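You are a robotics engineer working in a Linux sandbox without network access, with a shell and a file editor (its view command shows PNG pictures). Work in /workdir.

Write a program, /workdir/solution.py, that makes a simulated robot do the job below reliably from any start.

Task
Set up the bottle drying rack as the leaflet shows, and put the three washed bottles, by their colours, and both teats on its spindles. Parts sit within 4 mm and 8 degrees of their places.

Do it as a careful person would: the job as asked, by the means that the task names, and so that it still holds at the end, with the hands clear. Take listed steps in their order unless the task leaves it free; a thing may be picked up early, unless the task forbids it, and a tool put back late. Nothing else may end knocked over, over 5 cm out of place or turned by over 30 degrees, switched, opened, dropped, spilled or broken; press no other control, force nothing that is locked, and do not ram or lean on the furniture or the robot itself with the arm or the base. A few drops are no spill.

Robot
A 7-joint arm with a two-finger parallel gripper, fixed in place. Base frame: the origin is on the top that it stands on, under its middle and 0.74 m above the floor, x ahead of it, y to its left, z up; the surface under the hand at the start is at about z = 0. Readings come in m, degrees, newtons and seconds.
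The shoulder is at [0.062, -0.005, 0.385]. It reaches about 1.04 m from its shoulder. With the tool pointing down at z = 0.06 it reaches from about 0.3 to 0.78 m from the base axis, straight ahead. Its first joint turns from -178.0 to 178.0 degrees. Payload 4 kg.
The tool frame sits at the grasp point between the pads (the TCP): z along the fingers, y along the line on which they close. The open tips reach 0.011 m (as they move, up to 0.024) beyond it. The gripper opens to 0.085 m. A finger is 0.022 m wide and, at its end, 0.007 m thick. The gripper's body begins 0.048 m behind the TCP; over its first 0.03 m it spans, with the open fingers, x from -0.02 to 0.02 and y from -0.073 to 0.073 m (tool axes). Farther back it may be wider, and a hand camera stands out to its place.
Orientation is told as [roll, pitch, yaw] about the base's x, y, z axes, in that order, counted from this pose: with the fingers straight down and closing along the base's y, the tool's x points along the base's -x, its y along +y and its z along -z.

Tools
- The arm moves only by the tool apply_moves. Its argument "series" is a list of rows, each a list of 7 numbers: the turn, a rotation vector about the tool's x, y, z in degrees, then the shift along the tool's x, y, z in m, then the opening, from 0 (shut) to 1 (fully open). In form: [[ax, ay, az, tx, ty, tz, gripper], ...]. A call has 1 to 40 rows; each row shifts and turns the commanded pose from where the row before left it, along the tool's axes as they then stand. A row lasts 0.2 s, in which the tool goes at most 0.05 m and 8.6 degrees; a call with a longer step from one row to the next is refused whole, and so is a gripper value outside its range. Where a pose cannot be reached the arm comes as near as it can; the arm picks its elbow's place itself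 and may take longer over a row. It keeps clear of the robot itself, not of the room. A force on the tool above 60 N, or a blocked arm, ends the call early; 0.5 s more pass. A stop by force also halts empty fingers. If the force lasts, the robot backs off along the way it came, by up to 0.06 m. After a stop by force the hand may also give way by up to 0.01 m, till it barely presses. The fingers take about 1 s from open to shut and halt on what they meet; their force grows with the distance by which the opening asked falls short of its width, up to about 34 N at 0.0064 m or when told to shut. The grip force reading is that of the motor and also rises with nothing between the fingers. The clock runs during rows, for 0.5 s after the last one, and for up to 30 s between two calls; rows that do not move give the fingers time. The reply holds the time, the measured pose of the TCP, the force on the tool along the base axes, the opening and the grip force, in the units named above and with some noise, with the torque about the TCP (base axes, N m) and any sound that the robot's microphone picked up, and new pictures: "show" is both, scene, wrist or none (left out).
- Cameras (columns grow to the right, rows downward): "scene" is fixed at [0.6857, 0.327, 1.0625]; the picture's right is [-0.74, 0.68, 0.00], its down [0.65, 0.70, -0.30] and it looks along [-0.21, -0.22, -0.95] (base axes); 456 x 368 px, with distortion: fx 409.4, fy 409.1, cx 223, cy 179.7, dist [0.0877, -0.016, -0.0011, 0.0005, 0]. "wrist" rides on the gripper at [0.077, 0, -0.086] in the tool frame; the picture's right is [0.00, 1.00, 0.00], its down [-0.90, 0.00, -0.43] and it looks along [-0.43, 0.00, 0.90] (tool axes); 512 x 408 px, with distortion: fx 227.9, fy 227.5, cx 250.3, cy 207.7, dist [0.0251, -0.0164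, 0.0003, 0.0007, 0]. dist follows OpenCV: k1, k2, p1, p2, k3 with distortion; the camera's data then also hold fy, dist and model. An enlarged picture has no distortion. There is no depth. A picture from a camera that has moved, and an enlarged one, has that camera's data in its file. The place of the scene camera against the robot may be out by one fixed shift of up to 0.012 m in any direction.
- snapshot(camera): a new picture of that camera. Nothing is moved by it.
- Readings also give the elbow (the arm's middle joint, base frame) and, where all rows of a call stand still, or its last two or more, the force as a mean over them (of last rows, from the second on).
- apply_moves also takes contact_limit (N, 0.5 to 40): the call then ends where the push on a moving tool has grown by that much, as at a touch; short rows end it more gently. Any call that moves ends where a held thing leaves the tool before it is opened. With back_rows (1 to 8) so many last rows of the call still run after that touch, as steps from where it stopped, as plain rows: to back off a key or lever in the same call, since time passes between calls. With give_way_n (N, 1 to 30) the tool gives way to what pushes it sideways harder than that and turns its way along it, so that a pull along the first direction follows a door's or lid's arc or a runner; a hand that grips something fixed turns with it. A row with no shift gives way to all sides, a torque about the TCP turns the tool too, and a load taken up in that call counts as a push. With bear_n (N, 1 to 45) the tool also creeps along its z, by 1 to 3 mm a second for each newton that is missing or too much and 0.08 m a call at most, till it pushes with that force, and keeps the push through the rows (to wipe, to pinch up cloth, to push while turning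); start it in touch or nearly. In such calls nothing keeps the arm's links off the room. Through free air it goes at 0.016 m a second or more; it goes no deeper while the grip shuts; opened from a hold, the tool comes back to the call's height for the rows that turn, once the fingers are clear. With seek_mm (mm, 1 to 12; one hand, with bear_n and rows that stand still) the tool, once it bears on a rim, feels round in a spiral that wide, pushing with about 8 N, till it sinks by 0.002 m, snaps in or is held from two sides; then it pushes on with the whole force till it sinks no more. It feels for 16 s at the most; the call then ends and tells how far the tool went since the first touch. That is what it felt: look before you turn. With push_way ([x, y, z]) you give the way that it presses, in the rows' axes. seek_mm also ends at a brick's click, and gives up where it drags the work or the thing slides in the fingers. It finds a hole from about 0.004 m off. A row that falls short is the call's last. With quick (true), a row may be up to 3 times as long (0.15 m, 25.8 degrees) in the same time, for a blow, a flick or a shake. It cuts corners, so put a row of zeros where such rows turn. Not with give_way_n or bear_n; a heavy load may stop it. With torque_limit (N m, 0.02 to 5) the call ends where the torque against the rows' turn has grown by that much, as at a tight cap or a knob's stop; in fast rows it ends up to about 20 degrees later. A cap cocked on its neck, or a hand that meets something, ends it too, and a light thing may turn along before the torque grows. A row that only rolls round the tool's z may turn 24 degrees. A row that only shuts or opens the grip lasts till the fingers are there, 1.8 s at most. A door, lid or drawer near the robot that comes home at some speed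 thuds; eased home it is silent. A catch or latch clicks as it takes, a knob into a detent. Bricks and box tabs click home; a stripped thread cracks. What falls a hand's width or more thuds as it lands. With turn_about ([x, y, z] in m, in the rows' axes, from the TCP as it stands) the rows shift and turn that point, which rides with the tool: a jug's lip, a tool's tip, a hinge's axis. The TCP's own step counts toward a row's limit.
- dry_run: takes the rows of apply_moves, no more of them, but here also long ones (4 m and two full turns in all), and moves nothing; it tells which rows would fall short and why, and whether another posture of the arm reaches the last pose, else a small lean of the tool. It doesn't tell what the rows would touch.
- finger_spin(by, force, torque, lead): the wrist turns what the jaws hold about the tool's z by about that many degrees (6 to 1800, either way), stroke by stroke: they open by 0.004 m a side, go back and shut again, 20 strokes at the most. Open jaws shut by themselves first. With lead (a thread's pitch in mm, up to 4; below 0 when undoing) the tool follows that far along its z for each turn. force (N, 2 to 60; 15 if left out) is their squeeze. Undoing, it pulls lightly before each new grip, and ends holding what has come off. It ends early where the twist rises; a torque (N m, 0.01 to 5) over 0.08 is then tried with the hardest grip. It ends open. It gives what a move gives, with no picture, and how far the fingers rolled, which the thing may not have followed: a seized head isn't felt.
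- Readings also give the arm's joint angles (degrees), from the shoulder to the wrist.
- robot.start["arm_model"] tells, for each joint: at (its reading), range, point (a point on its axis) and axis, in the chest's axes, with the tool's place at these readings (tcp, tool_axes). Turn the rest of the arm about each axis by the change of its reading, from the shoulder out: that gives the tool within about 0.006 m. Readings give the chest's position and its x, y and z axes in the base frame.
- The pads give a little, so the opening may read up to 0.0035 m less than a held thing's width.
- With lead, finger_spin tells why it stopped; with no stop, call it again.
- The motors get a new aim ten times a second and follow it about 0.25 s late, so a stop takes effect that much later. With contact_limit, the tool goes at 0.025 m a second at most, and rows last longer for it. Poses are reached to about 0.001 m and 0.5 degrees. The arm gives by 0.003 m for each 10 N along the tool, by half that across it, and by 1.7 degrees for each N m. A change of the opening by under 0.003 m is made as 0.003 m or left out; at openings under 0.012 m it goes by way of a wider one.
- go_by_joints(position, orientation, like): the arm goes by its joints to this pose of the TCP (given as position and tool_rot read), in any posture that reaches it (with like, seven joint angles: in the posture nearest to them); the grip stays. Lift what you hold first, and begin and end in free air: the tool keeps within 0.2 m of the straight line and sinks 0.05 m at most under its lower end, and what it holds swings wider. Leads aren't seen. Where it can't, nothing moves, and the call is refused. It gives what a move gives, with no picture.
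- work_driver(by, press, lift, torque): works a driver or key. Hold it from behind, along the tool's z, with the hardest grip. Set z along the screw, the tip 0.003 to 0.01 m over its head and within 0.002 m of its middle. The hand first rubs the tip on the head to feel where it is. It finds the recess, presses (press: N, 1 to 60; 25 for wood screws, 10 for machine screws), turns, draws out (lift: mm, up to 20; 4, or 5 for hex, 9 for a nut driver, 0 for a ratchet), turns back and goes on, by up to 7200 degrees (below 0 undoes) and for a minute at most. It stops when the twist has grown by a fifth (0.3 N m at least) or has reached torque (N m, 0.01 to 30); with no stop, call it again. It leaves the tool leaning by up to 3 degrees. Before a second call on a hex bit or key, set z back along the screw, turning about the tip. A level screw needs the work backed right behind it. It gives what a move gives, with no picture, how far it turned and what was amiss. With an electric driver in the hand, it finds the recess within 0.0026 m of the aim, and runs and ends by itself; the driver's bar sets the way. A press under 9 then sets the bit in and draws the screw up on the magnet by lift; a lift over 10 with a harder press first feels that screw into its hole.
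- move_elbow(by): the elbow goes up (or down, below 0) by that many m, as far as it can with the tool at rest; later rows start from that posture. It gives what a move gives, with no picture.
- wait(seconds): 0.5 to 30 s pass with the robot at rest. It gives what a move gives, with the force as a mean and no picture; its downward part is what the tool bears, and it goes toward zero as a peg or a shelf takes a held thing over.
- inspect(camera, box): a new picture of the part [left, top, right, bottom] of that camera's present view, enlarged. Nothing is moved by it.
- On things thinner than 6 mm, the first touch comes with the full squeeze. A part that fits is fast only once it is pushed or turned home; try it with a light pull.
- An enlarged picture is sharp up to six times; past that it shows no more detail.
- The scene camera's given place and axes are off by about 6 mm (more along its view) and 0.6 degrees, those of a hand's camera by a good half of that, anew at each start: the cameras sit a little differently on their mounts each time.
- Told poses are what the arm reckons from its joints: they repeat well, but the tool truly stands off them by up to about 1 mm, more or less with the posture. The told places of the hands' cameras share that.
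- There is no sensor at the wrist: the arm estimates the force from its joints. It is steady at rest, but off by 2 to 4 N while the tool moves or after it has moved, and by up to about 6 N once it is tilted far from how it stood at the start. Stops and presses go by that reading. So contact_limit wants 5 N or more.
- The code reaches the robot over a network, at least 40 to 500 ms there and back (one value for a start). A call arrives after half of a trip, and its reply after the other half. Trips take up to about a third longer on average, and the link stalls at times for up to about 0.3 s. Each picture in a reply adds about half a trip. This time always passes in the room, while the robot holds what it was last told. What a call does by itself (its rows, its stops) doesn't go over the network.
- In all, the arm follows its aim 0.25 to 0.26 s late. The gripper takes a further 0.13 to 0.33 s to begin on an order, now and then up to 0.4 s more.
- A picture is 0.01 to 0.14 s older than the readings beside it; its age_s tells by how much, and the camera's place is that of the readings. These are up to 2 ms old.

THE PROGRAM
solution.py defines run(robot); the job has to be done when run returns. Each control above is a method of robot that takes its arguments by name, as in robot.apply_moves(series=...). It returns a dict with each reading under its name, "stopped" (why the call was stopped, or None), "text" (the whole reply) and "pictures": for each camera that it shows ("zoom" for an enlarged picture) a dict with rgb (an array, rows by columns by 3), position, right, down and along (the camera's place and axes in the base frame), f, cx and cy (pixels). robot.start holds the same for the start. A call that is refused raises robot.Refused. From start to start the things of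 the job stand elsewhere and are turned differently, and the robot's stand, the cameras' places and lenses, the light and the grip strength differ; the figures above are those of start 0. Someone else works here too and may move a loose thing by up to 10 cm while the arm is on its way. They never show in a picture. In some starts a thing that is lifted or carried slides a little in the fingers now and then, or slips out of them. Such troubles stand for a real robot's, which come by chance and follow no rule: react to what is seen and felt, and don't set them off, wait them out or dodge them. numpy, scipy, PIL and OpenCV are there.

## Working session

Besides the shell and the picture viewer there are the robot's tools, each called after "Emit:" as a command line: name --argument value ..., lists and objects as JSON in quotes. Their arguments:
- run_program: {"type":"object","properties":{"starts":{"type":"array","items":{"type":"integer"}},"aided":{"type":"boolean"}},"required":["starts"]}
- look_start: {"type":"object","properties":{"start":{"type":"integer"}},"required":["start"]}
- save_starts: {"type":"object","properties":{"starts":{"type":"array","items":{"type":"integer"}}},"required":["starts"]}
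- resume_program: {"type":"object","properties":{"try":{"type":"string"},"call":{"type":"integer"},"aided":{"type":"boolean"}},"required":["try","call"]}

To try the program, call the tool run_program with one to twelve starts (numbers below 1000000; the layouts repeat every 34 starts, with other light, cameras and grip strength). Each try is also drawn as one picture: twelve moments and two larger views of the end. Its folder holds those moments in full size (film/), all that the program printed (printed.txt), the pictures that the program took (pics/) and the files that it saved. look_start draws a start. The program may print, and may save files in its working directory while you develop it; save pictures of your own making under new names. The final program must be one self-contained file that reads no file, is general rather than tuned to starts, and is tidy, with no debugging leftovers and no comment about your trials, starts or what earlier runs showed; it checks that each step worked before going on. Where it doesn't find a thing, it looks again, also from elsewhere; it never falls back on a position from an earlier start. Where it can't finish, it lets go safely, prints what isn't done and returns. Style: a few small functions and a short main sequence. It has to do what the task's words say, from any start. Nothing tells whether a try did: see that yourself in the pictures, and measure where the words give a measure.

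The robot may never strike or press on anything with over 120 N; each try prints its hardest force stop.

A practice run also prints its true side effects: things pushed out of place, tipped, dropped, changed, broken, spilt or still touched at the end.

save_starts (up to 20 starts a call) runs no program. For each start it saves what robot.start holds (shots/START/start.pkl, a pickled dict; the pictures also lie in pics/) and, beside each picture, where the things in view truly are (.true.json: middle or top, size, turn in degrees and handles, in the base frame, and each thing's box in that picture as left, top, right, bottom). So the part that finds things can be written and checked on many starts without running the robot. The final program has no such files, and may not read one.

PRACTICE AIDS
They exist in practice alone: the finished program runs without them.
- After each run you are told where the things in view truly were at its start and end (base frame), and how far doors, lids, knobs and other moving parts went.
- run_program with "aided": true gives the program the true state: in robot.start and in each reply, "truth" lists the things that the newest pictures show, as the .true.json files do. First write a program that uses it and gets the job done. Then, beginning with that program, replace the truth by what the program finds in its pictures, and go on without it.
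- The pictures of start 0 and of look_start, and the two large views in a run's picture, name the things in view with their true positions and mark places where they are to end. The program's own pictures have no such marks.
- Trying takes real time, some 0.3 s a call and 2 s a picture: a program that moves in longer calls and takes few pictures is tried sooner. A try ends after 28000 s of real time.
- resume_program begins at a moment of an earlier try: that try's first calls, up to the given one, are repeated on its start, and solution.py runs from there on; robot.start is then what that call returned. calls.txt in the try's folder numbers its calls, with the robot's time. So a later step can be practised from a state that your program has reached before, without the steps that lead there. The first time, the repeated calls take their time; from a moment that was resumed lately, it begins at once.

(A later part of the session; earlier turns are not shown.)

```bash
cd /workdir; cat dev/p2.py
```

```text
# ---------------------------------------------------------------- seeing

# A tint is the pair log(R/G), log(B/G). A pale colour has a tint. The others have a hue in that plane,
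# the strengths at which they begin and at which they are plain, and the brightness under which they fade.
HUES = {"green": (-127, 0.05, 0.5, 1), "yellow": (-80, 0.12, 0.5, 0.25), "orange": (-50, 0.15, 0.5, 0.25),
        "pink": (22, 0.05, 0.25, 0.25), "purple": (60, 0.1, 0.45, 0.25), "blue": (132, 0.17, 0.36, 0.2)}
PALE = {"white": (0, 0), "cream": (0.03, -0.065)}
TABLE_TINT, GREENISH = np.array([-0.105, 0.085]), np.array([-0.65, -0.76])


def tint_of(rgb):
    logs = np.log(cv2.GaussianBlur(rgb, (0, 0), 0.7) + 6)
    return logs[..., [0, 2]] - logs[..., 1:2]


def colour_cast(picture):
    """The tint that white things have in this camera: it pairs with that of the pale blue table."""
    tint = tint_of(cv2.blur(picture["rgb"].astype("f4"), (3, 3)))[picture["rgb"].min(2) > 60]
    step, span = 0.005, 0.4
    counts = np.histogram2d(*tint.T, bins=round(2 * span / step), range=[(-span, span)] * 2)[0]
    counts = cv2.GaussianBlur(counts, (0, 0), 2.5)
    pairs = counts * np.roll(counts, -np.round(TABLE_TINT / step).astype(int), (0, 1))
    return (np.array(np.unravel_index(pairs.argmax(), pairs.shape)) + 0.5) * step - span


def camera_pose(picture):
    matrix = pose(picture["position"])
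    matrix[:3, :3] = Rotation.from_matrix(np.c_[picture["right"], picture["down"], picture["along"]]).as_matrix()
    return matrix


class View:
    """A picture without distortion, its camera's pose, and the pieces known to block the sight."""

    def __init__(self, picture, camera, cast, blockers=()):
        self.camera, self.eye, self.f = camera, camera[:3, 3], picture["f"]
        self.blocked = [rim_of(piece, self.eye) for piece in blockers]
        self.lens = np.array([[self.f, 0, picture["cx"]], [0, picture.get("fy", self.f), picture["cy"]], [0, 0, 1]])
        self.rgb = picture["rgb"].astype("f4")
        if "dist" in picture:
            self.rgb = cv2.undistort(self.rgb, self.lens, np.array(picture["dist"], float))
        self.tint = tint_of(self.rgb) - np.float32(cast)
        self.bright = cv2.GaussianBlur(self.rgb.max(2), (0, 0), 0.6)
        self.bright /= max(np.percentile(self.bright, 98), 1)
        self.maps = {}

    def likeness(self, colour):
        """How much each pixel looks like this colour, from 0 to 1."""
        if colour not in self.maps:
            if colour == "print":    # green drawings on white paper
                green, white = (cv2.GaussianBlur(self.likeness(name), (0, 0), 8) for name in ("green", "white"))
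                like = ramp(green, 0.002, 0.02) * ramp(white, 0.1, 0.25)
            elif colour == "tab":    # orange, widened for a rough match
                like = ramp(cv2.GaussianBlur(self.likeness("orange"), (0, 0), 6), 0, 0.2)
            elif colour == "rack":    # the white base, with or without the grate
                like = np.maximum(self.likeness("white"), self.likeness("green"))
            elif colour == "paper":    # white, with its print filled in
                like = cv2.morphologyEx(self.likeness("white"), cv2.MORPH_CLOSE, np.ones((17, 17)))
            elif colour in PALE:
                off = self.tint - PALE[colour]
                if colour == "white":    # it takes on some of the grate's green
                    off -= np.clip(off @ GREENISH, 0, 0.07)[..., None] * GREENISH
                like = ramp(norm(off, axis=2), 0.085, 0.035) * ramp(self.bright, 0.25, 0.5)
            else:
                hue, begins, plain, dim = HUES[colour]
                like = ramp(abs(wrap(heading(self.tint.T).T - hue)), 28, 16)
                like *= ramp(norm(self.tint, axis=2) * ramp(self.bright, 0, dim), begins, plain)
            self.maps[colour] = like.astype("f4")
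        return self.maps[colour]

    def pixels(self, points):
        rays = (points - self.eye) @ (self.lens @ self.camera[:3, :3].T).T
        return rays[..., :2] / np.maximum(rays[..., 2:], 1e-3)

    def holds(self, points):
        pixels = self.pixels(points)
        return ((pixels > 3) & (pixels < np.array(self.rgb.shape[1::-1]) - 4)).all(-1)

    def sample(self, image, points):
        """The image's values at a two-dimensional array of points."""
        return cv2.remap(image, self.pixels(points).astype("f4"), None, cv2.INTER_LINEAR)


def rim_of(piece, eye):
    """The edges that bound a convex piece as seen from the eye, with their outward normals."""
    rays = unit(piece - eye)
    ahead = unit(rays.mean(0))
    side = unit(np.cross(ahead, (0.6, 0.8, 0.1)))
    flat = np.c_[rays @ side, rays @ np.cross(ahead, side)] / np.maximum(rays @ ahead, 0.02)[:, None]
    first = cv2.convexHull((1e3 * flat).astype("f4"), returnPoints=False).ravel()
    second = np.roll(first, -1)
    normals = np.cross(rays[second], rays[first])
    return piece[first], piece[second], unit(normals), norm(normals, axis=1)


def clear_of(rims, rays):
    """Which of the rays from the eye pass outside all these rims."""
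    return np.all([np.ones(len(rays), bool)] + [(rays @ rim[2].T).max(1) > 0 for rim in rims], axis=0)


def outline(pieces, where, view, marks):
    """Up to so many points on the outline of these pieces, their outward normals, and which the view shows."""
    rims = [rim_of(placed(where, piece), view.eye) for piece in pieces]
    starts, ends, normals, spans = (np.concatenate(column) for column in zip(*rims))
    ends_at = np.cumsum(spans)
    marks = np.linspace(0, ends_at[-1], marks, endpoint=False)
    edge = np.searchsorted(ends_at, marks, side="right")
    share = (ends_at[edge] - marks) / spans[edge]
    points, normals = ends[edge] + share[:, None] * (starts[edge] - ends[edge]), normals[edge]
    rays = points + 0.2 * MM * normals - view.eye
    outer = clear_of(rims, rays)
    shown = clear_of(view.blocked, rays) & view.holds(points)
    return points[outer], normals[outer], shown[outer]


def edge_offsets(view, colour, points, normals, reach):
    """How far along each normal the colour ends in the picture, and how clearly."""
    pixel = np.median(norm(points - view.eye, axis=1)) / view.f
    count = int(np.ceil(reach / pixel)) + 3
    steps = np.arange(-count, count + 1)
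    lines = points[:, None] + pixel * steps[:, None] * normals[:, None]
    like, rgb = view.sample(view.likeness(colour), lines), view.sample(view.rgb, lines)
    fall = np.maximum(like[:, :-6] + like[:, 1:-5] - like[:, 5:-1] - like[:, 6:], 0) / 2
    slope = norm(rgb[:, 4:-2] - rgb[:, 2:-4], axis=2)
    best = (fall ** 2 * slope * (1 - 0.5 * (steps[3:-3] / count) ** 2)).argmax(1)
    rows = np.arange(len(points))
    near = np.clip(best[:, None] + (-1, 0, 1), 0, slope.shape[1] - 1)
    weights = slope[rows[:, None], near] ** 2 + 1e-6
    return pixel * ((near * weights).sum(1) / weights.sum(1) + steps[3]), ramp(fall[rows, best], 0.08, 0.25)


def fit(kind, guess, view, slack, frame=None, reach=5 * MM):
    """Match the part's outline to the view; return its pose and the share of the outline that is there.

    slack: how far the guess may be off along and about the axes of frame (by default the base
    frame's axes at the part).
    """
    frame = pose(guess[:3, 3]) if frame is None else frame
    pixel = norm(placed(guess, kind.middle) - view.eye) / view.f
    prior = np.diag(1 / np.r_[slack[:3], np.radians(slack[3:])] ** 2)
    change, where = np.zeros(6), guess
    for attempt in range(9):
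        width = max(reach * 0.65 ** attempt, 2.5 * pixel, 0.8 * MM)
        points, normals, shown = outline(kind.pieces, where, view, 100 * max(len(kind.pieces), 3))
        shown &= placed(inv(where), points)[:, 2] > kind.dim_below
        if shown.sum() < 25:
            return guess, 0.0
        points, normals = points[shown], normals[shown]
        offsets, clear = edge_offsets(view, kind.colour, points, normals, width)
        along = normals @ frame[:3, :3]
        slopes = np.c_[along, np.cross(placed(inv(frame), points), along)]
        step = np.zeros(6)
        for scale in (1, 0.5, 0.25):
            weights = clear / (1 + ((offsets - slopes @ step) / (scale * width)) ** 2) ** 2
            weighted = slopes.T * weights * 25 / (len(points) * (0.2 * width) ** 2)
            step = np.linalg.solve(weighted @ slopes + prior, weighted @ offsets - prior @ change)
        change += step
        where = frame @ pose(change[:3], np.degrees(change[3:])) @ inv(frame) @ guess
    there = clear * (abs(offsets - slopes @ step) < max(1.2 * pixel, 0.7 * MM))
    return where, there.sum() / max(len(points), (0.4 if kind.round else 0.1) * len(shown))


def patches(kind, view, height):
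    """The places at this height where the view shows a patch of the part's colour and size, best first."""
    span = np.arange(-1.1, 1.1, kind.size / 5)
    plane = np.dstack(np.meshgrid(span, span, height))
    like = view.sample(view.likeness(kind.marks[0] if kind.marks else kind.colour), plane)
    peaks = cv2.GaussianBlur(like, (0, 0), 2.5) - cv2.GaussianBlur(like, (0, 0), 5)
    tops = (peaks == cv2.dilate(peaks, np.ones((7, 7)))) & (peaks > 0.02)
    return plane[tops][np.argsort(-peaks[tops])]


def best_shift(kind, guesses, view, step, count):
    """The guess, shifted by up to count steps, with the most colour inside its outline and the least outside."""
    shifts = step * np.array(list(product(range(-count, count + 1), range(-count, count + 1), [0])))[:, None]
    like, depth, results = view.likeness(kind.colour), max(step, 3 * MM), []
    for guess in guesses:
        points, normals, _ = outline(kind.body, guess, view, 100)
        inside, outside = points + shifts - depth * normals, points + shifts + depth * normals
        scores = np.mean((view.sample(like, inside) - view.sample(like, outside)) * view.holds(outside), axis=1)
        if kind.marks:
            scores *= view.sample(view.likeness(kind.marks[0]), placed(guess, kind.marks[1]) + shifts).mean(1)
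        results.append((scores.max(), pose(shifts[scores.argmax(), 0]) @ guess))
    return max(results, key=lambda result: result[0])


def match(kind, guesses, view, slack, frame=None):
    """The part's pose near one of the guesses, or None if the view does not show it there."""
    for step in (0, 3 * MM):
        starts = [best_shift(kind, [guess], view, step, 4)[1] for guess in guesses] if step else guesses
        where, _ = max((fit(kind, start, view, slack, frame) for start in starts), key=lambda result: result[1])
        where, support = fit(kind, where, view, slack, frame, reach=2 * MM)
        if support > kind.sure:
            return where
    return None


def tint_over(kind, where, view):
    points = placed(where, kind.cloud)
    return np.median(view.sample(view.tint, points[None])[0], axis=0)


def rightly_pale(kind, where, view):
    """Whether a white or cream part has its own tint rather than the other."""
    creamy = tint_over(kind, where, view) @ unit(np.array(PALE["cream"])) > 0.026
    return kind.colour not in PALE or creamy == (kind.colour == "cream")


def search(kind, view, floor=FLOOR):
    """Rough poses of the parts of this kind that stand in the view, the plainest first."""
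    found, step = [], kind.size / 5
    for spot in patches(kind, view, floor + kind.points[:, 2].mean())[:12]:
        guesses = [pose((*spot[:2], floor), angle * UP) for angle in ([0] if kind.round else range(0, 360, 12))]
        score, guess = best_shift(kind, guesses, view, step, 5)
        for finer in (2, 4, 8) if score > kind.plain / 3 else ():
            guesses = [spun(guess, angle) for angle in ([0] if kind.round else np.arange(-20, 21, 10) / finer)]
            score, guess = best_shift(kind, guesses, view, step / finer, 2)
        if score > kind.plain and rightly_pale(kind, guess, view):
            found.append((score, guess))
    return distinct([guess for _, guess in sorted(found, key=lambda result: -result[0])], kind)


def distinct(poses, kind):
    """The poses without those that overlap an earlier one."""
    kept = []
    for where in poses:
        if all(norm(where[:2, 3] - other[:2, 3]) > 1.3 * kind.size for other in kept):
            kept.append(where)
    return kept
```

```bash
cd /workdir; cat dev/p3.py
```

```text
# ---------------------------------------------------------------- the arm

SHOULDER = np.array([0.06, 0.0, 0.385])
UPPER_ARM, FOREARM, HAND = 0.421, 0.314, 0.31
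FULL_OPENING = 85 * MM
STAND = skin(block((-130, 125), (-155, 275), (0, 105)), 20 * MM)
FINGERS_DOWN = pose(turn=(180, 0, 0))


def hand_pose(place, facing, tilt=0):
    """Fingers down with the camera toward the heading facing; tilt swings the fingertips that way."""
    return pose(place, facing * UP) @ pose(turn=(0, -tilt, 0)) @ FINGERS_DOWN


def hand_blocks(opening):
    """The hand in the tool's axes: pads, finger links and palm, then wrist and camera."""
    half = min(opening / 2 / MM, 43)
    tip = 11 + 13 * np.sqrt(1 - (half / 43) ** 2)
    return [*[block((-11, 11), (side * half, side * (half + 12)), (tip - 38, tip)) for side in (-1, 1)],
            *[block((-19, 19), (side * half, side * (half + 30)), (-48, tip - 32)) for side in (-1, 1)],
            block((-20, 20), (-73, 73), (-78, -48)),
            block((-47, 47), (-50, 50), (-360, -70)), block((40, 100), (-45, 45), (-125, -70))]


def hold_for(kind, where, facing, tilt):
    """The part's pose in the tool's axes when the hand takes it so, with its fingertips above the ground."""
    facing += heading(where[:3, 2] if kind.round else where[:3, 0])
    tcp = hand_pose(placed(where, kind.grip_at), facing, tilt) @ pose((0, 0, -kind.stand_off))
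    tips = placed(tcp, hand_blocks(kind.width)[0])[:, 2].min()
    corner = 0.011 * abs(np.radians(tilt)) if lean(where) < 45 else 0
    return inv(raised(tcp, max(corner, bottom_of(kind, where) + 2 * MM - tips))) @ where


def slant(hold):
    """The angle between the fingers and the axis of the part that they hold."""
    return 180 - lean(hold)


def gap(blocks, where, cloud):
    """The least distance from these blocks, in this pose, to the cloud's points; at most 0.1."""
    lows, highs = np.min(blocks, axis=1)[:, None], np.max(blocks, axis=1)[:, None]
    points = placed(inv(where), cloud)
    points = points[((points > lows.min(0) - 0.1) & (points < highs.max(0) + 0.1)).all(1)]
    beyond = np.maximum(lows - points, points - highs)
    return np.min(norm(np.maximum(beyond, 0), axis=2) + np.minimum(beyond.max(2), 0), initial=0.1)


def stance(tcp, roll_near=0):
    """A pose as the arm takes it: heading, radius, height, the hand's roll and its swing from the vertical."""
    offset, attitude = tcp[:3, 3] - SHOULDER, tcp @ FINGERS_DOWN
    *_, z, w = Rotation.from_matrix(attitude[:3, :3]).as_quat()
    facing = 2 * heading((w, z))
    roll = roll_near + wrap(facing - heading(offset) - roll_near)
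    return np.array([heading(offset), norm(offset[:2]), tcp[2, 3], roll, *turn_of(spun(attitude, -facing))[:2]])


def pose_of(values):
    bearing, radius, height, roll, *swing = values
    return (pose(SHOULDER * (1, 1, 0), bearing * UP) @ pose((radius, 0, height), roll * UP)
            @ pose(turn=(*swing, 0)) @ FINGERS_DOWN)


def reachable(tcp):
    wrist = placed(tcp, (0, 0, -HAND)) - SHOULDER
    span, outward = norm(wrist), unit(wrist * (1, 1, 0))
    if not 0.255 < span < 0.718 or norm(wrist[:2]) < 0.15:
        return False
    dip = np.arccos((span ** 2 + FOREARM ** 2 - UPPER_ARM ** 2) / (2 * span * FOREARM)) - np.arcsin(wrist[2] / span)
    forearm = np.cos(dip) * outward - np.sin(dip) * UP
    return forearm @ tcp[:3, 2] > np.cos(np.radians(110))


def eased(between, stride=0.04):
    """Poses along the curve between(0..1), a row apart, with a gentle start and end."""
    probes = [between(share) for share in np.linspace(0, 1, 9)]
    rows = 8 * max(max(apart(a, b) / stride, norm(turn_of(inv(a) @ b)) / 7.5) for a, b in zip(probes, probes[1:]))
    count = int(rows) + 3
    speeds = np.cumsum([min(row + 1, count - row, 3) for row in range(count)])
    return [between(share) for share in speeds / speeds[-1]]


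class Arm:
    def __init__(self, robot):
        self.robot = robot
        self.read(robot.start)
        self.aim, self.opening = self.tcp, min(self.width, FULL_OPENING)

    def read(self, reply):
        attitude = Rotation.from_euler("xyz", reply["tool_rot"], degrees=True).as_rotvec(degrees=True)
        self.tcp = pose(reply["position"], attitude) @ pose(turn=(0, 180, 0))
        self.width, self.roll = reply["grip_width"], reply["joint angles"][-1]

    def follow(self, path, **options):
        """Go through these poses; return why the arm stopped early, or None."""
        for first in range(0, len(path), 40):
            goals = path[first:first + 40]
            steps = [inv(start) @ goal for start, goal in zip([self.aim, *goals], goals)]
            rows = [[*turn_of(step), *step[:3, 3], self.opening / FULL_OPENING] for step in steps]
            reply = self.robot.apply_moves(series=np.array(rows).tolist(), **options)
            self.read(reply)
            self.aim = goals[-1]
            if reply["stopped"]:
                self.aim = self.tcp
                return reply["stopped"]
        miss, twist = apart(self.aim, self.tcp), norm(turn_of(inv(self.aim) @ self.tcp))
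        if miss > 1.5 * MM or twist > 0.7:
            self.aim = self.tcp
        return "the arm fell short" if miss > 8 * MM or twist > 4 else None

    def line(self, goal, stride=0.04):
        start, turn = self.aim, turn_of(inv(self.aim) @ goal)
        return eased(lambda share: pose(share * (goal - start)[:3, 3]) @ start @ pose(turn=share * turn), stride)

    def move(self, path):
        if stopped := self.follow(path):
            raise Setback(stopped)

    def go(self, goal):
        self.move(self.line(goal))

    def settle(self, goal, point):
        """Go to the goal, and correct the aim till this point of the tool stands right over its place."""
        self.go(goal)
        for _ in range(3):
            miss = placed(goal - self.tcp, point) * (1, 1, 0)
            if norm(miss) < 0.5 * MM:
                break
            self.move([pose(miss / 2) @ self.aim])

    def rise_to(self, height):
        if height > self.aim[2, 3]:
            self.follow(self.line(at_height(self.aim, height)))

    def lower_to(self, height):
        """Go slowly down till the TCP is at this height or something is touched."""
        stride = np.clip((self.aim[2, 3] - height) / 18, 1 * MM, 3.5 * MM)
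        self.follow(self.line(at_height(self.aim, height), stride), contact_limit=9)

    def travel(self, goal, is_clear):
        """Go up, across at the lowest height that is clear, and down to the goal."""
        start, end = stance(self.aim, self.roll), stance(goal, self.roll / 10)
        for height in np.arange(max(start[2], end[2]), 0.46, 0.01):
            corners = [start, np.r_[start[:2], height, start[3:]], np.r_[end[:2], height, end[3:]], end]
            if all(is_clear(pose_of(values)) for values in np.linspace(corners[1], corners[2], 30)):
                legs = [(a, b) for a, b in zip(corners, corners[1:]) if norm(b - a) > 1e-6]
                return self.move([step for a, b in legs for step in eased(lambda share: pose_of(a + share * (b - a)))])
        raise Setback("there is no clear way")

    def grip(self, opening):
        self.opening = float(np.clip(opening, 0, FULL_OPENING))
        self.follow([self.aim])

    def holds(self, width):
        """Whether the fingers are kept apart by a thing of about this width."""
        return self.width - self.opening > 1.1 * MM and abs(self.width - width) < 5 * MM


class Cameras:
    """The two cameras, with the correction of the wrist camera's place on the hand."""

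    def __init__(self, robot, arm):
        self.robot, self.arm = robot, arm
        self.first = robot.start["pictures"]["wrist"]
        self.mount, self.fix = inv(arm.tcp) @ camera_pose(self.first), np.eye(4)
        self.cast = None

    def scene(self):
        picture = self.robot.snapshot(camera="scene")["pictures"]["scene"]
        return View(picture, camera_pose(picture), colour_cast(picture))

    def wrist(self, around=None, blockers=()):
        """A view from the wrist, enlarged around these points if any are given; its tcp is the hand's pose."""
        if around is None:
            picture = self.robot.snapshot(camera="wrist")["pictures"]["wrist"]
        else:
            picture = self.robot.inspect(camera="wrist", box=self.box(around))["pictures"]["zoom"]
        if self.cast is None:
            self.cast = colour_cast(picture)
        tcp = camera_pose(picture) @ inv(self.mount)
        hand = [placed(tcp, piece) for piece in hand_blocks(self.arm.width)[:5] + hand_blocks(self.arm.width - 6 * MM)[:2]]
        view = View(picture, camera_pose(picture) @ self.fix, self.cast, [*hand, *blockers])
        view.tcp = tcp
        return view

    def box(self, points):
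        rays = placed(inv(self.arm.tcp @ self.mount @ self.fix), points)
        pixels = self.first["f"] * rays[:, :2] / np.maximum(rays[:, 2:], 0.02) + (self.first["cx"], self.first["cy"])
        size = np.array(self.first["rgb"].shape[1::-1])
        pixels = np.clip(pixels, 0, size)
        half = size / 2 * min(np.max((np.ptp(pixels, axis=0) + 45) / size), 1)
        middle = np.clip((pixels.min(0) + pixels.max(0)) / 2, half, size - half)
        return np.r_[middle - half, middle + half].round().astype(int).tolist()
```

```bash
cd /workdir; cat dev/p4.py; cat dev/hooks.py; cat dev/build.sh; cat dev/ed.py
```

```text
# ---------------------------------------------------------------- the job

# How far a guess may be off, along and about the axes.
STANDING = (5 * MM, 5 * MM, 2 * MM, 0.1, 0.1, 2)
LYING_FLAT = (4 * MM, 4 * MM, 0.5 * MM, 0.1, 0.1, 2)
IN_HAND = (3 * MM, 1 * MM, 3 * MM, 0.2, 6, 0.3)
SEATED = (1.5 * MM, 1.5 * MM, 1 * MM, 1, 1, 1)
FREE = (5 * MM, 5 * MM, 5 * MM, 2, 2, 2)

TILTS = (0, 10, -10, 18, -18, 26, -26, 34, 42, 50)
NUDGES = [pose(turn=angle * UP)[:3, 0] * size * MM    # where to try a seat, around its measured place
          for size, angles in ((0, (0, 0, 0)), (1, (0, 180, 60, 240, 120, 300)), (2, (45, 225, 135, 315)))
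          for angle in angles]
OVER_PARTS, OVER_LEAFLET = 0.15, 0.31    # heights that clear these wherever they stand
TRAY_RIM = 14 * MM


class Job:
    def __init__(self, robot):
        self.arm = Arm(robot)
        self.cameras = Cameras(robot, self.arm)
        self.todo, self.done = list(STEPS), []
        self.loose = {kind: [] for kind, _ in STEPS}
        self.leaflet = None
        self.rack = None      # the pose of the seated grate, or the one that it will have
        self.held = None      # the part in the fingers and its pose in the tool's axes
        self.spots = []       # where parts have stood, as (kind, pose)
        self.calibrated = False

    # ---- what stands where

    def base(self):
        return self.rack @ inv(GRATE_IN_BASE)

    def things(self, but=None):
        """Everything known on the table as (kind, pose), except what stands at the pose but."""
        things = [(kind, where) for kind, poses in self.loose.items() for where in poses]
        things += [(kind, self.rack @ seat) for kind, seat in self.done]
        things += [(BASE, self.base())] if self.rack is not None else []
        things += [(LEAFLET, raised(self.leaflet, 0.015))] if self.leaflet is not None else []
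        return [(kind, where) for kind, where in things if but is None or apart(where, but) > 5 * MM]

    def cloud(self, but=None):
        return np.vstack([STAND, *[placed(where, kind.cloud) for kind, where in self.things(but)]])

    def in_the_open(self, where):
        """Whether a loose part can stand there: within reach, and neither in the rack nor under the leaflet."""
        def inside(frame, *half):
            return frame is not None and (abs(placed(inv(frame), where[:3, 3])[:2]) < half).all()

        return (0.15 < norm(where[:2, 3] - SHOULDER[:2]) < 1.0
                and not inside(self.leaflet, 0.21, 0.11) and not inside(self.rack, 0.125, 0.08))

    def behind_leaflet(self, where, view):
        return self.leaflet is not None and not clear_of(
            [rim_of(placed(self.leaflet, LEAFLET.points), view.eye)], [where[:3, 3] - view.eye])

    def note(self, view):
        """Bring the list of loose parts up to date with this view."""
        for kind, known in self.loose.items():
            left = sum(kind is other for other, _ in self.todo) - (self.held is not None and self.held[0] is kind)
            seen = [where for where in (search(kind, view) if left else [])
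                    if self.in_the_open(where) and not self.behind_leaflet(where, view)]
            known = sorted(known, key=lambda where: view.holds(where[:3, 3]))
            self.loose[kind] = distinct(seen + known, kind)[:left]

    def note_base(self, view):
        """Take the base's place from this view; tell whether it shows the base."""
        found = search(BASE, view, floor=0)
        if found:
            self.rack = found[0] @ GRATE_IN_BASE
        return bool(found)

    def look_around(self, satisfied):
        """Look with both cameras, and again with the arm elsewhere, till a view satisfies."""
        view = self.cameras.scene()
        middle = heading(view.eye - view.camera[:3, 2] * view.eye[2] / view.camera[2, 2] - SHOULDER)
        for turn in (None, -40, 40, 0, -75, 75):
            if turn is not None:
                self.travel(pose_of([middle + turn, 0.5, 0.36, 0, 0, -15]))
            for view in [view] if turn is None else [self.cameras.scene(), self.cameras.wrist()]:
                if satisfied(view):
                    return True
        return False

    # ---- moving

    def travel(self, goal):
        cloud, hand = self.cloud(), hand_blocks(max(self.arm.opening, self.arm.width))
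        load = [(hand, np.eye(4))]
        if self.held:
            kind, hold = self.held
            load.append(([box_of(kind)], hold))
        least = OVER_LEAFLET if self.leaflet is None else OVER_PARTS
        if norm((goal - self.arm.aim)[:2, 3]) < 0.02 and norm(turn_of(inv(goal) @ self.arm.aim)) < 5:
            return self.arm.go(goal)

        def is_clear(tcp):
            return all(placed(tcp @ part, blocks)[..., 2].min() > least and gap(blocks, tcp @ part, cloud) > 18 * MM
                       for blocks, part in load)

        self.arm.travel(goal, is_clear)

    def lookout(self, where, roll, height=0.33, aside=0.0):
        """A pose from which the wrist camera looks down on this place."""
        facing = heading(where[:3, 3] - SHOULDER) + roll
        return hand_pose(where[:3, 3] + height * UP, facing) @ pose((0.2 * height - 0.077, aside, 0.086))

    def best_turn(self, kind, where, hold):
        """The roomiest pose of the hand that holds the part so at this place, with its rating."""
        cloud, hand = self.cloud(but=where), hand_blocks(kind.width + kind.spare)
        cloud = cloud[norm(cloud[:, :2] - where[:2, 3], axis=1) < 0.3]
        options = [(-np.inf, None)]
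        for angle in range(0, 360, 15) if spins_freely(kind, where) else [0]:
            tcp = spun(where, angle) @ inv(hold)
            if reachable(tcp) and reachable(raised(tcp, OVER_PARTS + 0.01 - bottom_of(kind, where))):
                room = min(gap(hand, tcp, cloud), placed(tcp, hand[2:])[..., 2].min() - TRAY_RIM)
                sight = gap([block((30, 80), (-20, 20), (-90, -20))], tcp, cloud)
                twist = abs(stance(tcp)[3])
                options.append((0.1 * min(sight, 0.05) - 0.012 * np.exp(-room / (4 * MM))
                                - 1e-5 * twist - 2e-4 * max(twist - 135, 0), tcp))
        return max(options, key=lambda option: option[0])

    def plan_hold(self, kind, where, seat):
        """The pose of the hand that is best for taking the part here and for setting it on its seat."""
        options = [(-np.inf, None)]
        for tilt, facing in product(TILTS, [0] if spins_freely(kind, where) else [0, 180]):
            hold = hold_for(kind, where, facing, tilt)
            taking, grasp = self.best_turn(kind, where, hold)
            setting, _ = self.best_turn(kind, self.rack @ seat, hold)
            options.append((taking + setting - 4e-4 * slant(hold), grasp))
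        return max(options, key=lambda option: option[0])[1]

    def plan_parking(self):
        """The pose of the hand that sets the held part on a free spot from which it is easy to take again."""
        kind, hold = self.held
        cloud, options = self.cloud(), [(-np.inf, None)]
        for other, spot in self.spots:
            if other.size > kind.size - 3 * MM and gap([box_of(kind)], spot, cloud) > 0:
                setting, goal = self.best_turn(kind, spot, hold)
                taking, _ = self.best_turn(kind, spot, hold_for(kind, spot, 0, 0))
                options.append((setting + max(taking, -0.05), goal))
        return max(options, key=lambda option: option[0])[1]

    # ---- measuring

    def look_at(self, kind, where):
        """A close view of a thing, which knows the other things that may hide it."""
        eye = (self.arm.tcp @ self.cameras.mount)[:3, 3]
        farthest = norm(where[:2, 3] - eye[:2]) if kind.round else np.inf
        others = [(other, place) for other, place in self.things() if other.round
                  and norm(place[:2, 3] - where[:2, 3]) > 0.02 and norm(place[:2, 3] - eye[:2]) < farthest]
        if self.held:
            others.append((self.held[0], self.arm.tcp @ self.held[1]))
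        blockers = [placed(place, piece) for other, place in others for piece in other.body]
        return self.cameras.wrist(placed(where, kind.points), blockers)

    def measure_rack(self, kind):
        """Measure the rack's pose by the base or by the grate in it; tell whether it is there."""
        offset = GRATE_IN_BASE if kind is BASE else np.eye(4)
        guess = self.rack @ inv(offset)
        where = match(kind, [guess], self.look_at(kind, guess), LYING_FLAT)
        if where is not None:
            self.rack = at_height(where @ offset, GRATE_IN_BASE[2, 3])
        return where is not None

    def measure_held(self):
        kind, hold = self.held
        view = self.cameras.wrist(placed(self.arm.tcp @ hold, kind.points))
        squash = np.diag([1, min(self.arm.width / kind.width, 1) if kind.soft else 1, 1, 1])
        guesses = [view.tcp @ squash @ pose(turn=(0, swing, 0)) @ hold for swing in (0, -8, 8, -16, 16)]
        where = match(kind, guesses, view, IN_HAND, view.tcp @ squash)
        if where is None:
            raise Setback(f"the {kind.name} is not in the fingers as it was")
        self.held = kind, inv(view.tcp @ squash) @ where

    def measure_loose(self, kind, guess):
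        view = self.look_at(kind, guess)
        where = match(kind, [guess] if kind.round else [guess, spun(guess, 180)], view, STANDING)
        return where if where is not None and rightly_pale(kind, where, view) else None

    def sits(self, kind, seat):
        """Whether the wrist camera, from where it is, sees the part on its seat."""
        self.measure_rack(BASE if kind is GRATE else GRATE)
        goal = self.rack @ seat
        where = match(kind, [goal], self.look_at(kind, goal), SEATED)
        return (where is not None and norm(placed(where - goal, kind.middle)) < 4 * MM
                and lean(where) < (6 if kind.round else 2.5))

    # ---- taking stock

    def calibrate(self):
        """See the base from all sides, and correct the wrist camera's place so that the views agree."""
        sightings = []
        for roll, height, aside in ((-135, 0.31, 0.05), (-45, 0.25, -0.04), (45, 0.31, 0.05), (135, 0.25, -0.04)):
            self.travel(self.lookout(self.base(), roll, height, aside))
            wide = self.cameras.wrist()
            self.note_base(wide)
            view = self.look_at(BASE, self.base())
            where = match(BASE, [self.base()], view, FREE)
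            if where is None:
                raise Setback("the base is not where it was")
            self.cameras.cast += tint_over(BASE, where, view)
            if sightings:
                self.note(wide)
            sightings.append((view.camera @ inv(self.cameras.fix), inv(view.camera) @ where))
        corners = block((-110, 110), (-65, 65), [25])

        def disagreement(x):
            fix, base = pose(x[:3] * MM, x[3:6]), pose((*x[6:8] * MM, 0), x[8] * UP) @ self.base()
            misses = [placed(camera @ fix @ seen, corners) - placed(base, corners) for camera, seen in sightings]
            return np.r_[np.ravel(misses) / MM, x[:6] * (0.1, 0.1, 0.1, 1, 1, 1)]

        result = least_squares(disagreement, np.zeros(9))
        if np.std(result.fun) > 1.2:
            raise Setback("the views of the base disagree")
        self.cameras.fix, self.calibrated = pose(result.x[:3] * MM, result.x[3:6]), True
        self.rack = pose((*result.x[6:8] * MM, 0), result.x[8] * UP) @ self.rack

    def survey(self):
        """Find the leaflet, the base and the loose parts."""
        def fixtures_found(view):
            self.leaflet = next(iter(search(LEAFLET, view)), None) if self.leaflet is None else self.leaflet
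            self.note_base(view)
            self.note(view)
            return self.leaflet is not None and self.rack is not None

        if not self.look_around(fixtures_found) and self.rack is None:
            raise Setback("the drip base is nowhere to be seen")
        self.calibrate()

    def check_rack(self):
        """Find the rack again, and take back every step whose part is not seen on its seat from any side."""
        doubtful = [step for step in self.done if not covered(step, self.done)]
        for roll in (0, 90, -90, 150):
            self.travel(self.lookout(self.base(), roll))
            if not self.measure_rack(BASE):
                if not self.note_base(self.cameras.wrist()):
                    self.look_around(self.note_base)
                raise Setback("the rack is not where it was")
            doubtful = [step for step in doubtful if not self.sits(*step)]
            if not doubtful:
                return
        self.done = [step for step in self.done if step not in doubtful]
        self.todo = [step for step in STEPS if step not in self.done]
        raise Setback(f"the {doubtful[0].kind.name} is not on its seat")

    # ---- the steps

    def approach(self, kind, seat):
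        """Find a loose part and stand over it with open fingers; return its pose and the hand's to take it."""
        for _ in range(6):
            if not self.loose[kind] and not self.look_around(lambda view: self.note(view) or self.loose[kind]):
                break
            guess = self.loose[kind][0]
            grasp = self.plan_hold(kind, guess, seat)
            if grasp is None and not kind.round:    # from afar, the grate's front and back look alike
                grasp = self.plan_hold(kind, spun(guess, 180), seat)
            if grasp is not None:
                self.travel(at_height(grasp, OVER_PARTS + 0.04))
                self.note(self.cameras.wrist())
                guess = min(self.loose[kind], key=lambda where: apart(where, guess))
                where = self.measure_loose(kind, guess)
            self.loose[kind] = [other for other in self.loose[kind] if other is not guess]
            if grasp is not None and where is not None:
                self.loose[kind].insert(0, where)
                if (grasp := self.plan_hold(kind, where, seat)) is not None:
                    self.arm.grip(kind.width + kind.spare)
                    self.travel(at_height(grasp, top_of(kind, where) + 0.035))
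                    return where, grasp
        raise Setback(f"no {kind.name} was found within reach")

    def pick(self, kind, seat):
        guess, grasp = self.approach(kind, seat)
        where = self.measure_loose(kind, guess)
        if where is None:
            raise Setback(f"the {kind.name} has been moved")
        grasp = where @ inv(guess) @ grasp
        self.arm.go(at_height(grasp, self.arm.tcp[2, 3] - 5 * MM))
        self.arm.lower_to(grasp[2, 3])
        if apart(self.arm.tcp, grasp) > 4 * MM:
            raise Setback(f"the fingers met something on the way to the {kind.name}")
        self.arm.grip(kind.width - 5 * MM if kind.soft else 0)
        if not self.arm.holds(kind.width):
            raise Setback(f"the fingers did not close on the {kind.name}")
        hold = inv(self.arm.tcp) @ where
        hold[1, 3] -= placed(hold, kind.grip_at)[1]
        self.held = kind, hold
        if lean(where) < 2 and self.in_the_open(where):
            self.spots.append((kind, where))
        del self.loose[kind][0]

    def hover(self, seat, height):
        """Hold the part so high over its seat (the grate a little aside, to see past it) and measure the rack."""
        kind, hold = self.held
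        goal = raised(self.rack @ seat @ inv(hold), height)
        aside = 0.035 * self.rack[:3, 1] + 0.025 * unit(goal[:3, 0] * (1, 1, 0))
        self.travel(pose(aside) @ goal if kind is GRATE else goal)
        if not self.measure_rack(BASE if kind is GRATE else GRATE):
            raise Setback("the rack is not where it was")

    def put(self, kind, seat):
        """Bring the held part over its seat and lower it; where it stops short, lift it and try a little aside."""
        _, goal = self.best_turn(kind, self.rack @ seat, self.held[1])
        if goal is None:
            raise Setback(f"the {kind.name} cannot be brought to its seat as it is held")
        seat = inv(self.rack) @ goal @ self.held[1]
        if kind is not GRATE:
            self.hover(seat, OVER_PARTS - (self.rack @ seat)[2, 3])
        for nudge in NUDGES:
            self.hover(seat, kind.entry + 0.022)
            self.measure_held()
            goal = pose(nudge) @ self.rack @ seat @ inv(self.held[1])
            self.arm.settle(raised(goal, kind.entry + 6 * MM), self.held[1][:3, 3])
            self.arm.lower_to(goal[2, 3] - 3 * MM)
            if self.arm.tcp[2, 3] - goal[2, 3] < 4.5 * MM:
                return self.release()
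        raise Setback(f"the {kind.name} does not go home")

    def release(self):
        (kind, hold), self.held = self.held, None
        self.arm.grip(kind.width + kind.spare)
        self.arm.rise_to(top_of(kind, self.arm.tcp @ hold) + 0.06)

    def park(self):
        """Stand the held part on a free spot."""
        kind, hold = self.held
        goal = self.plan_parking()
        if goal is None:
            raise Setback(f"there is no place to set the {kind.name} down")
        self.travel(raised(goal, 0.03))
        self.arm.lower_to(goal[2, 3] - 15 * MM)
        self.loose[kind].insert(0, goal @ hold)
        self.release()

    def mount(self, step):
        self.pick(*step)
        if step.kind.round and slant(self.held[1]) > 14:    # it would hide its seat: take it anew, upright
            self.park()
            self.pick(*step)
        self.put(*step)
        self.todo.remove(step)
        self.done.append(step)
        if not self.sits(*step):
            raise Setback(f"the {step.kind.name} may not sit right")

    def recover(self):
        """Get clear with empty fingers; a part that is still held is set down first."""
        if self.held and self.arm.holds(self.held[0].width):
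            self.park()
        self.held = None
        self.arm.grip(max(self.arm.opening, self.arm.width + 14 * MM))
        self.arm.rise_to(OVER_PARTS + 0.03)

    def work(self):
        """Take stock, mount what is still to be mounted, and check the whole."""
        if self.calibrated:
            self.check_rack()
        else:
            self.survey()
        while self.todo:
            self.mount(self.todo[0])
        self.check_rack()


def succeeds(robot, action):
    try:
        action()
    except (Setback, robot.Refused) as setback:
        print(f"Setback: {setback}")
        return False
    return True


def run(robot):
    job = Job(robot)
    for _ in range(6):
        if succeeds(robot, job.work):
            print("The rack is set up, with the bottles and teats on it.")
            return
        if not any(succeeds(robot, job.recover) for _ in range(3)):
            break
    print("Not done:", ", ".join(kind.name for kind, _ in job.todo) or "the final check")


# ======== DEV HOOKS
import pickle, time, traceback, sys, base64, re
np.set_printoptions(precision=1, suppress=True, linewidth=200)
KEY={BASE:'drip base',GRATE:'rack grate',TALL:'tall',SHORT:'short',TEAT:'teat',PINK:'pink',BLUE:'blue',YELLOW:'yellow',LEAFLET:'leaflet'}
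BYNAME={k.name:k for k in KEY}
_print=print; _F=open('dev.txt','w')
def print(*a):
    s=' '.join(map(str,a)); _F.write(s+'\n'); _F.flush()
    if not s.startswith(('  [','==','calib')): _print(f"[{ST['n']}]",s)
LOG=[]; ST=dict(truth=[],t=0,n=0,pic=None)
def _truth_err(kind,W):
    T=[t for t in ST['truth'] if KEY.get(kind,'rack grate') in t['name']]
    if not T: return ''
    mid=kind.middle+((0,-.01,0) if kind is BASE else 0); c=placed(W,mid)
    t=min(T,key=lambda t:norm(c-t['centre'])); e=(c-t['centre'])*1e3
    return f"err {e} lean {lean(W):.1f}/{t['tilt']}"+('' if kind.round else f" yaw {wrap(heading(W[:3,0])-t['yaw']):.1f}")
class Proxy:
    def __init__(s,r):
        s._r=r; s.start=r.start; s.Refused=r.Refused
        if 'wrist' not in (s.start.get('pictures') or {}): s.start=r.snapshot(camera='wrist') | {k:v for k,v in r.start.items() if k not in('pictures',)}
    def __getattr__(s,name):
        f=getattr(s._r,name)
        def g(**k):
            r=f(**k); ST['n']+=1; ST['t']=r.get('time',ST['t'])
            if r.get('pictures'):
                ST['pic']=list(r['pictures'].values())[0]; t=r.get('truth') or []; ST['truth']=t['things'] if isinstance(t,dict) else t
            if r.get('stopped') and 'by as much as was asked' not in r['stopped']: print(f"t={ST['t']} STOP",r['stopped'][:120],np.array(r['position'])*1e3)
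            if name=='apply_moves':
                snd=[l for l in r['text'].split('\n') if 'sound' in l or 'heard' in l]
                if snd: print(f"  [{ST['n']}] t={ST['t']}",snd)
                ST['last']=r
            return r
        return g
_fit=fit
def fit(*a,**k):
    r=_fit(*a,**k); ST['fit']=r; return r
_match=match
def match(kind,guesses,v,slack,*a,**k):
    r=_match(kind,guesses,v,slack,*a,**k); W,s=ST['fit']; guess=guesses[0]
    who=sys._getframe(1).f_code.co_name
    print(f"  [{ST['n']}] {who:13s} {kind.name:13s} sup {s:.2f} moved {(W-guess)[:3,3]*1e3} {_truth_err(kind,W)}")
    if who=='measure_held':
        T=[t for t in ST['truth'] if KEY[kind] in t['name']]; c=placed(guess,kind.middle)
        if T:
            t=min(T,key=lambda t:norm(c-t['centre'])); d=(t['centre']-c)@v.tcp[:3,:3]*1e3
            if norm(d)>4.5 or abs(t['tilt']-lean(guess))>2.5: print('slide',kind.name,d,'tilt',t['tilt'],'fit',_truth_err(kind,W),'%.2f'%s)
    LOG.append(dict(n=ST['n'],who=who,kind=kind.name,guess=guess,W=W,sup=s,pic=ST['pic'],camera=v.camera,tcp=getattr(v,'tcp',None),blocked=v.blocked,cast=ST['job'].cameras.cast.copy(),truth=ST['truth'],slack=slack))
    return r
_settle=Arm.settle
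def settle(self,goal,point):
    n=ST['n']; _settle(self,goal,point); print(f"  [{ST['n']}] settle {ST['n']-n} miss(tool) {placed(self.tcp-goal,point)@goal[:3,:3]*1e3}"); ST['settled']=True
Arm.settle=settle
_lower=Arm.lower_to
def lower_to(self,h):
    _lower(self,h); L=ST['last']; left=(self.tcp[2,3]-h)*1e3
    print(f"  [{ST['n']}] lower left {left:.1f} F {L['contact_force']} stop {bool(L['stopped'])} stance {stance(self.tcp)*(1,1e3,1e3,1,1,1)} j7 {self.roll}")
    if left>7 and ST['job'].held: ST.setdefault('jams',[]).append(f"{ST['job'].held[0].name.split()[0]}{left-3:.0f}@{ST['n']}")
Arm.lower_to=lower_to
_grip=Arm.grip
def grip(self,o):
    r=_grip(self,o)
    if o<self.width+.0005: print(f"  [{ST['n']}] grip {self.width*1e3:.1f} {ST['last']['gripper_force']}")
    return r
Arm.grip=grip
def _dump(j):
    d=dict(n=ST['n'],done=[[i for i,s in enumerate(STEPS) if s is t][0] for t in j.done],loose={k.name:v for k,v in j.loose.items()},leaflet=j.leaflet,rack=j.rack,
           held=j.held and (j.held[0].name,j.held[1]),fix=j.cameras.fix,cast=j.cameras.cast,opening=j.arm.opening,spots=[(k.name,w) for k,w in j.spots])
    ST.setdefault('states',{})[ST['n']]=d
def _load(j,d):
    j.done=[STEPS[i] for i in d['done']]; j.todo=[s for i,s in enumerate(STEPS) if i not in d['done']]; j.loose={BYNAME[k]:v for k,v in d['loose'].items()}
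    j.leaflet=d['leaflet']; j.rack=d['rack']; j.held=d['held'] and (BYNAME[d['held'][0]],d['held'][1]); j.cameras.fix=d['fix']; j.cameras.cast=d['cast']; j.arm.opening=d['opening']; ST['n']=d['n']; j.spots=[(BYNAME[k],w) for k,w in d['spots']]
_init=Job.__init__
def init(self,robot): _init(self,robot); ST['job']=self
Job.__init__=init
_mount=Job.mount
def mount(self,*a):
    _dump(self); print(f"== {self.todo[0].kind.name} t={ST['t']} call {ST['n']}"); return _mount(self,*a)
Job.mount=mount
_recover=Job.recover
def recover(self,*a):
    _dump(self); return _recover(self,*a)
Job.recover=recover
_survey=Job.survey
def survey(self):
    if 'RESUME' not in globals(): return _survey(self)
    _load(self,pickle.loads(base64.b64decode(RESUME))); self.calibrated=True
    if RESUME_RECOVER: raise Setback('resumed')
Job.survey=survey
_ls=least_squares
def least_squares(f,x):
    r=_ls(f,x); print('calib',r.x.round(2).tolist(),'std %.2f'%np.std(r.fun)); return r
_run=run
def run(robot):
    try: _run(Proxy(robot))
    except Exception: print(traceback.format_exc()[-400:])
    finally:
        pickle.dump(LOG,open('log.pkl','wb')); pickle.dump(ST.get('states'),open('states.pkl','wb')); print('end t',ST['t'],'done',len(ST['job'].done),'jams',*ST.get('jams',[]))
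#!/bin/bash
cd /workdir; cat dev/p1.py dev/p2.py dev/p3.py dev/p4.py > solution.py
[ "$1" = dev ] && cat dev/hooks.py >> solution.py
python3 -c "import ast;ast.parse(open('solution.py').read())" && wc -l solution.py
def sub(f,a,b):
    f='/workdir/dev/'+f+'.py'; s=open(f).read(); assert s.count(a)==1,(f,s.count(a),a); open(f,'w').write(s.replace(a,b))
def between(f,a,b,new):
    f='/workdir/dev/'+f+'.py'; s=open(f).read(); i=s.index(a); j=s.index(b,i) if b else len(s); open(f,'w').write(s[:i]+new+s[j:])
```

```bash
cd /workdir; cat dev/x8.py; cat dev/t15.py; cat dev/cases.py; cat dev/plan.py; cat dev/vm.py; cat dev/resume.py; ls runs | tail -30; ls shots | wc -l
```

```text
def strat(arm,name,goal,kind,point):
    top=arm.aim; c=placed(top,point)
    def at(z,a): return pose(c,a*UP)@pose(-c)@at_height(top,z)
    z0=top[2,3]; zg=goal[2,3]; ze=zg+kind.entry
    if name=='A': arm.follow(arm.line(at_height(top,zg-3*MM),1.17*MM),contact_limit=9)
    if name=='B': arm.follow(arm.line(at_height(top,zg-3*MM),3.5*MM),contact_limit=10)
    if name=='C': arm.follow([at(z,a) for z,a in zip(np.linspace(z0,zg-3*MM,19)[1:],np.r_[np.zeros(4),np.cumsum([4,4,4,-4,-4,-4,-4,-4,-4,4,4,4,0,0])])],contact_limit=20)
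    if name=='D':
        arm.follow([at(z,0) for z in np.linspace(z0,ze-3*MM,5)[1:]]+[at(ze-4*MM,a) for a in (6,12,6,0,-6,-12,-6,0,6,12,6,0,-6,-12,-6,0)])
        arm.follow(arm.line(at_height(arm.aim,zg-3*MM),2*MM),contact_limit=9)
_put=Job.put
def put(self,kind,seat):
    if kind is GRATE: return _put(self,kind,seat)
    _,goal=self.best_turn(kind,self.rack@seat,self.held[1]); seat=inv(self.rack)@goal@self.held[1]
    self.hover(seat,OVER_PARTS-(self.rack@seat)[2,3]); res={n:'' for n in 'ABCD'}
    for i,off in enumerate((0,.6,-.6,1.2,-1.2,1.8,-1.8,2.4,-2.4)):
        for n in 'ABCD':
            self.hover(seat,kind.entry+0.022)
            if kind is SHORT or (i==0 and n=='A'):
                global IN_HAND
                IN_HAND=(3*MM,1*MM,3*MM,.2,6 if kind is SHORT else 1,.3); self.measure_held()
            goal=self.rack@seat@inv(self.held[1])@pose((off*MM,0,0))
            self.arm.settle(raised(goal,kind.entry+6*MM),self.held[1][:3,3]); strat(self.arm,n,goal,kind,self.held[1][:3,3])
            left=(self.arm.tcp[2,3]-goal[2,3])*1e3; res[n]+=f" {off:+.1f}:"+('IN' if left<4.5 else f'{left:.0f}')
            self.arm.rise_to(goal[2,3]+kind.entry+.01)
    for n in res: _print(kind.name[:5],n,*sorted(res[n].split(),key=lambda s:float(s.split(':')[0])))
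    _print('slant',slant(self.held[1])); _put(self,kind,seat)
Job.put=put
def work(self):
    self.survey(); self.mount(STEPS[0]); self.mount(STEPS[2]); self.mount(STEPS[4])
Job.work=work
def _run(robot): Job(robot).work()
_p2=print
def print(*a):
    if not str(a[0]).startswith('slide'): _p2(*a)
exec(open('/workdir/dev/cases.py').read())
from multiprocessing import Pool
C=list(first_held(eval(sys.argv[2]),sys.argv[1].split(',')))
def one(i):
    e=C[i]; k=KINDS[e['kind']]; v=VV(e); t=truth_of(e,k,e['guess']); f=lambda W:(placed(W,k.middle)-t['centre']-e['off'])@v.tcp[:3,:3]*1e3; d=-f(e['guess'])
    sq=np.linalg.svd(e['guess'][:3,:3])[1].min(); fr=v.tcp@np.diag([1,sq,1,1])
    out=f"{e['run']:6s}{e['n']:4d} {k.name[:4]} sq {sq:.2f} true {t['tilt']:2d} slid {d[0]:4.1f} {d[2]:4.1f}"; errs=[]; R=[]
    for dz in (0,7,14):
        g=raised(e['guess'],-dz*MM); S=(3e-3,1e-3,3e-3,.2,1,.3)
        W,s=fit(k,g,v,S,fr); W,s=fit(k,W,v,S,fr,reach=.002); R.append((s,W)); out+=f" | {s:.2f} {f(W)[0]:4.1f} {f(W)[2]:4.1f}"
    b=max(R,key=lambda r:r[0])
    return out,[*f(R[0][1]),*f(b[1]),*d]
R=Pool(2).map(one,range(len(C)))
for o,er in R:
    if max(map(abs,er))>float(sys.argv[3]): print(o)
E=np.array([er for _,er in R]); print(len(R),'mean',E.mean(0).round(1),'std',E.std(0).round(1))
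exec(open('/workdir/dev/vw.py').read().replace("sys.argv[0].endswith('vw.py')","False"))
KEY={BASE:'drip base',GRATE:'rack grate',TALL:'tall',SHORT:'short',TEAT:'teat',PINK:'pink',BLUE:'blue',YELLOW:'yellow'}
def truth_of(e,k,W):
    T=[t for t in e['truth'] if KEY[k] in t['name']]; c=placed(W,k.middle)
    return min(T,key=lambda t:norm(c-t['centre'])) if T else None
def first_held(runs,words):
    for f in sorted(sum([glob.glob(f'/workdir/runs/{r:03d}_*/log.pkl') for r in runs],[])):
        L=pickle.load(open(f,'rb')); fresh=False; off=np.zeros(3)
        for e in L:
            if e['who']=='measure_loose': fresh=True
            if e['who']=='measure_rack' and e['kind']=='grate' and e['sup']>.6 and (t:=truth_of(e,GRATE,e['W'])): off=placed(e['W'],GRATE.middle)-t['centre']; off[2]=0
            if e['who']=='measure_held':
                if fresh and any(w in e['kind'] for w in words): e['run']=f.split('/')[-2][1:].replace('_start','.'); e['off']=off; yield e
                fresh=False
exec(open('/workdir/dev/dbg.py').read())
import glob
from multiprocessing import Pool
KEY={GRATE:'rack grate',TALL:'tall',SHORT:'short',TEAT:'teat',PINK:'pink',BLUE:'blue',YELLOW:'yellow'}
def layout(s):
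    T={}
    for f in sorted(glob.glob(f'shots/{s}/pics/*.true.json')):
        for t in json.load(open(f))['things']: T[(t['name'],tuple(t['centre']))]=t
    T=list(T.values()); j=Job.__new__(Job); j.done=[]; j.todo=list(STEPS); j.held=None; j.spots=[]
    j.loose={k:[pose((*t['centre'][:2],max(t['centre'][2]-k.middle[2],0)),(0 if k.round else t['yaw'])*UP) for t in T if n in t['name']] for k,n in KEY.items()}
    b=[t for t in T if 'drip base' in t['name']][0]; j.rack=pose((*b['centre'][:2],0),b['yaw']*UP)@pose((0,.01,0))@GRATE_IN_BASE
    l=[t for t in T if 'leaflet' in t['name']]; j.leaflet=pose((*l[0]['centre'][:2],0),l[0]['yaw']*UP) if l else None
    return j
def one(s):
    j=layout(s); out=f'{s:2d}'
    for st in STEPS:
        k,seat=st
        if not j.loose[k]: out+=f' [{k.name[:4]} unseen]'; j.done.append(st); continue
        W=j.loose[k][0]; o=''
        for r in range(2):
            g=j.plan_hold(k,W,seat)
            if g is None: o+='NONE'; break
            H=inv(g)@W; hb=hand_blocks(k.width+k.spare); room=gap(hb,g,j.cloud(but=W))*1e3; j.loose[k].pop(0); j.spots.append((k,W)); j.held=k,H
            if slant(H)>1 or room<5: o+=f'{slant(H):.0f}/{room:.0f}'
            if r==0 and k.round and slant(H)>14:
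                p=j.plan_parking()
                if p is None: o+='NOPARK'; break
                W=p@H; j.loose[k].insert(0,W); o+=f'>r{stance(p)[1]:.2f}>'
            else:
                _,p=j.best_turn(k,j.rack@seat,H); room=gap(hb,p,j.cloud())*1e3
                if room<5 and k.round: o+=f'seat{room:.0f}'
                break
        j.done.append(st); j.held=None
        if o: out+=f' [{k.name[:4]} {o}]'
    return out
if __name__=='__main__':
    for o in Pool(4).map(one,range(34)): print(o)
# vm.py run.start:n ...   [m]
exec(open('/workdir/dev/vw.py').read().replace("sys.argv[0].endswith('vw.py')","False"))
ims=[]; maps='m' in sys.argv
for a in sys.argv[1:]:
    if ':' not in a: continue
    r,ns=a.split(':'); L=load(r)
    for n in ns.split(','):
        for e in [e for e in L if str(e['n'])==n][:1]:
            v=VV(e); k=KINDS[e['kind']]; im=draw(v,[(k,e['W'])],scale=2); cv2.putText(im,f"{r}:{e['n']} {e['who']} {e['sup']:.2f}",(10,40),0,1.2,(0,255,255),2); ims.append(im)
            if maps: ims.append((v.likeness(k.colour)*255).astype('u1'))
c=2 if len(ims)<3 else 3 if len(ims) in(3,5,6) and not maps else 4
tiles(ims[:12],c,size={2:(560,448),3:(460,368),4:(380,304)}[c])
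# usage: resume.py RUN.START CALL [r]  -> appends the saved state to solution.py (after build.sh dev)
import sys,pickle,base64,glob
a,_,b=sys.argv[1].partition('.'); f=glob.glob(f'/workdir/runs/{int(a):03d}_'+(f'start{b}' if b else '*'))[0]
S=pickle.load(open(f+'/states.pkl','rb')); n=int(sys.argv[2])
if n not in S: print('states at',list(S)); sys.exit()
open('/workdir/solution.py','a').write(f"RESUME={base64.b64encode(pickle.dumps(S[n]))!r}\nRESUME_RECOVER={len(sys.argv)>3}\n")
020_start7
020_start8
021_start24
021_start7
022_start24
022_start7
023_start1
023_start11
023_start2
023_start24
023_start5
023_start6
023_start8
023_start9
024_start6
024_start8
025_start1
025_start10
025_start13
025_start16
025_start17
025_start24
025_start26
025_start3
025_start5
025_start9
026_start11
026_start3
026_start7
027_start3
40
```

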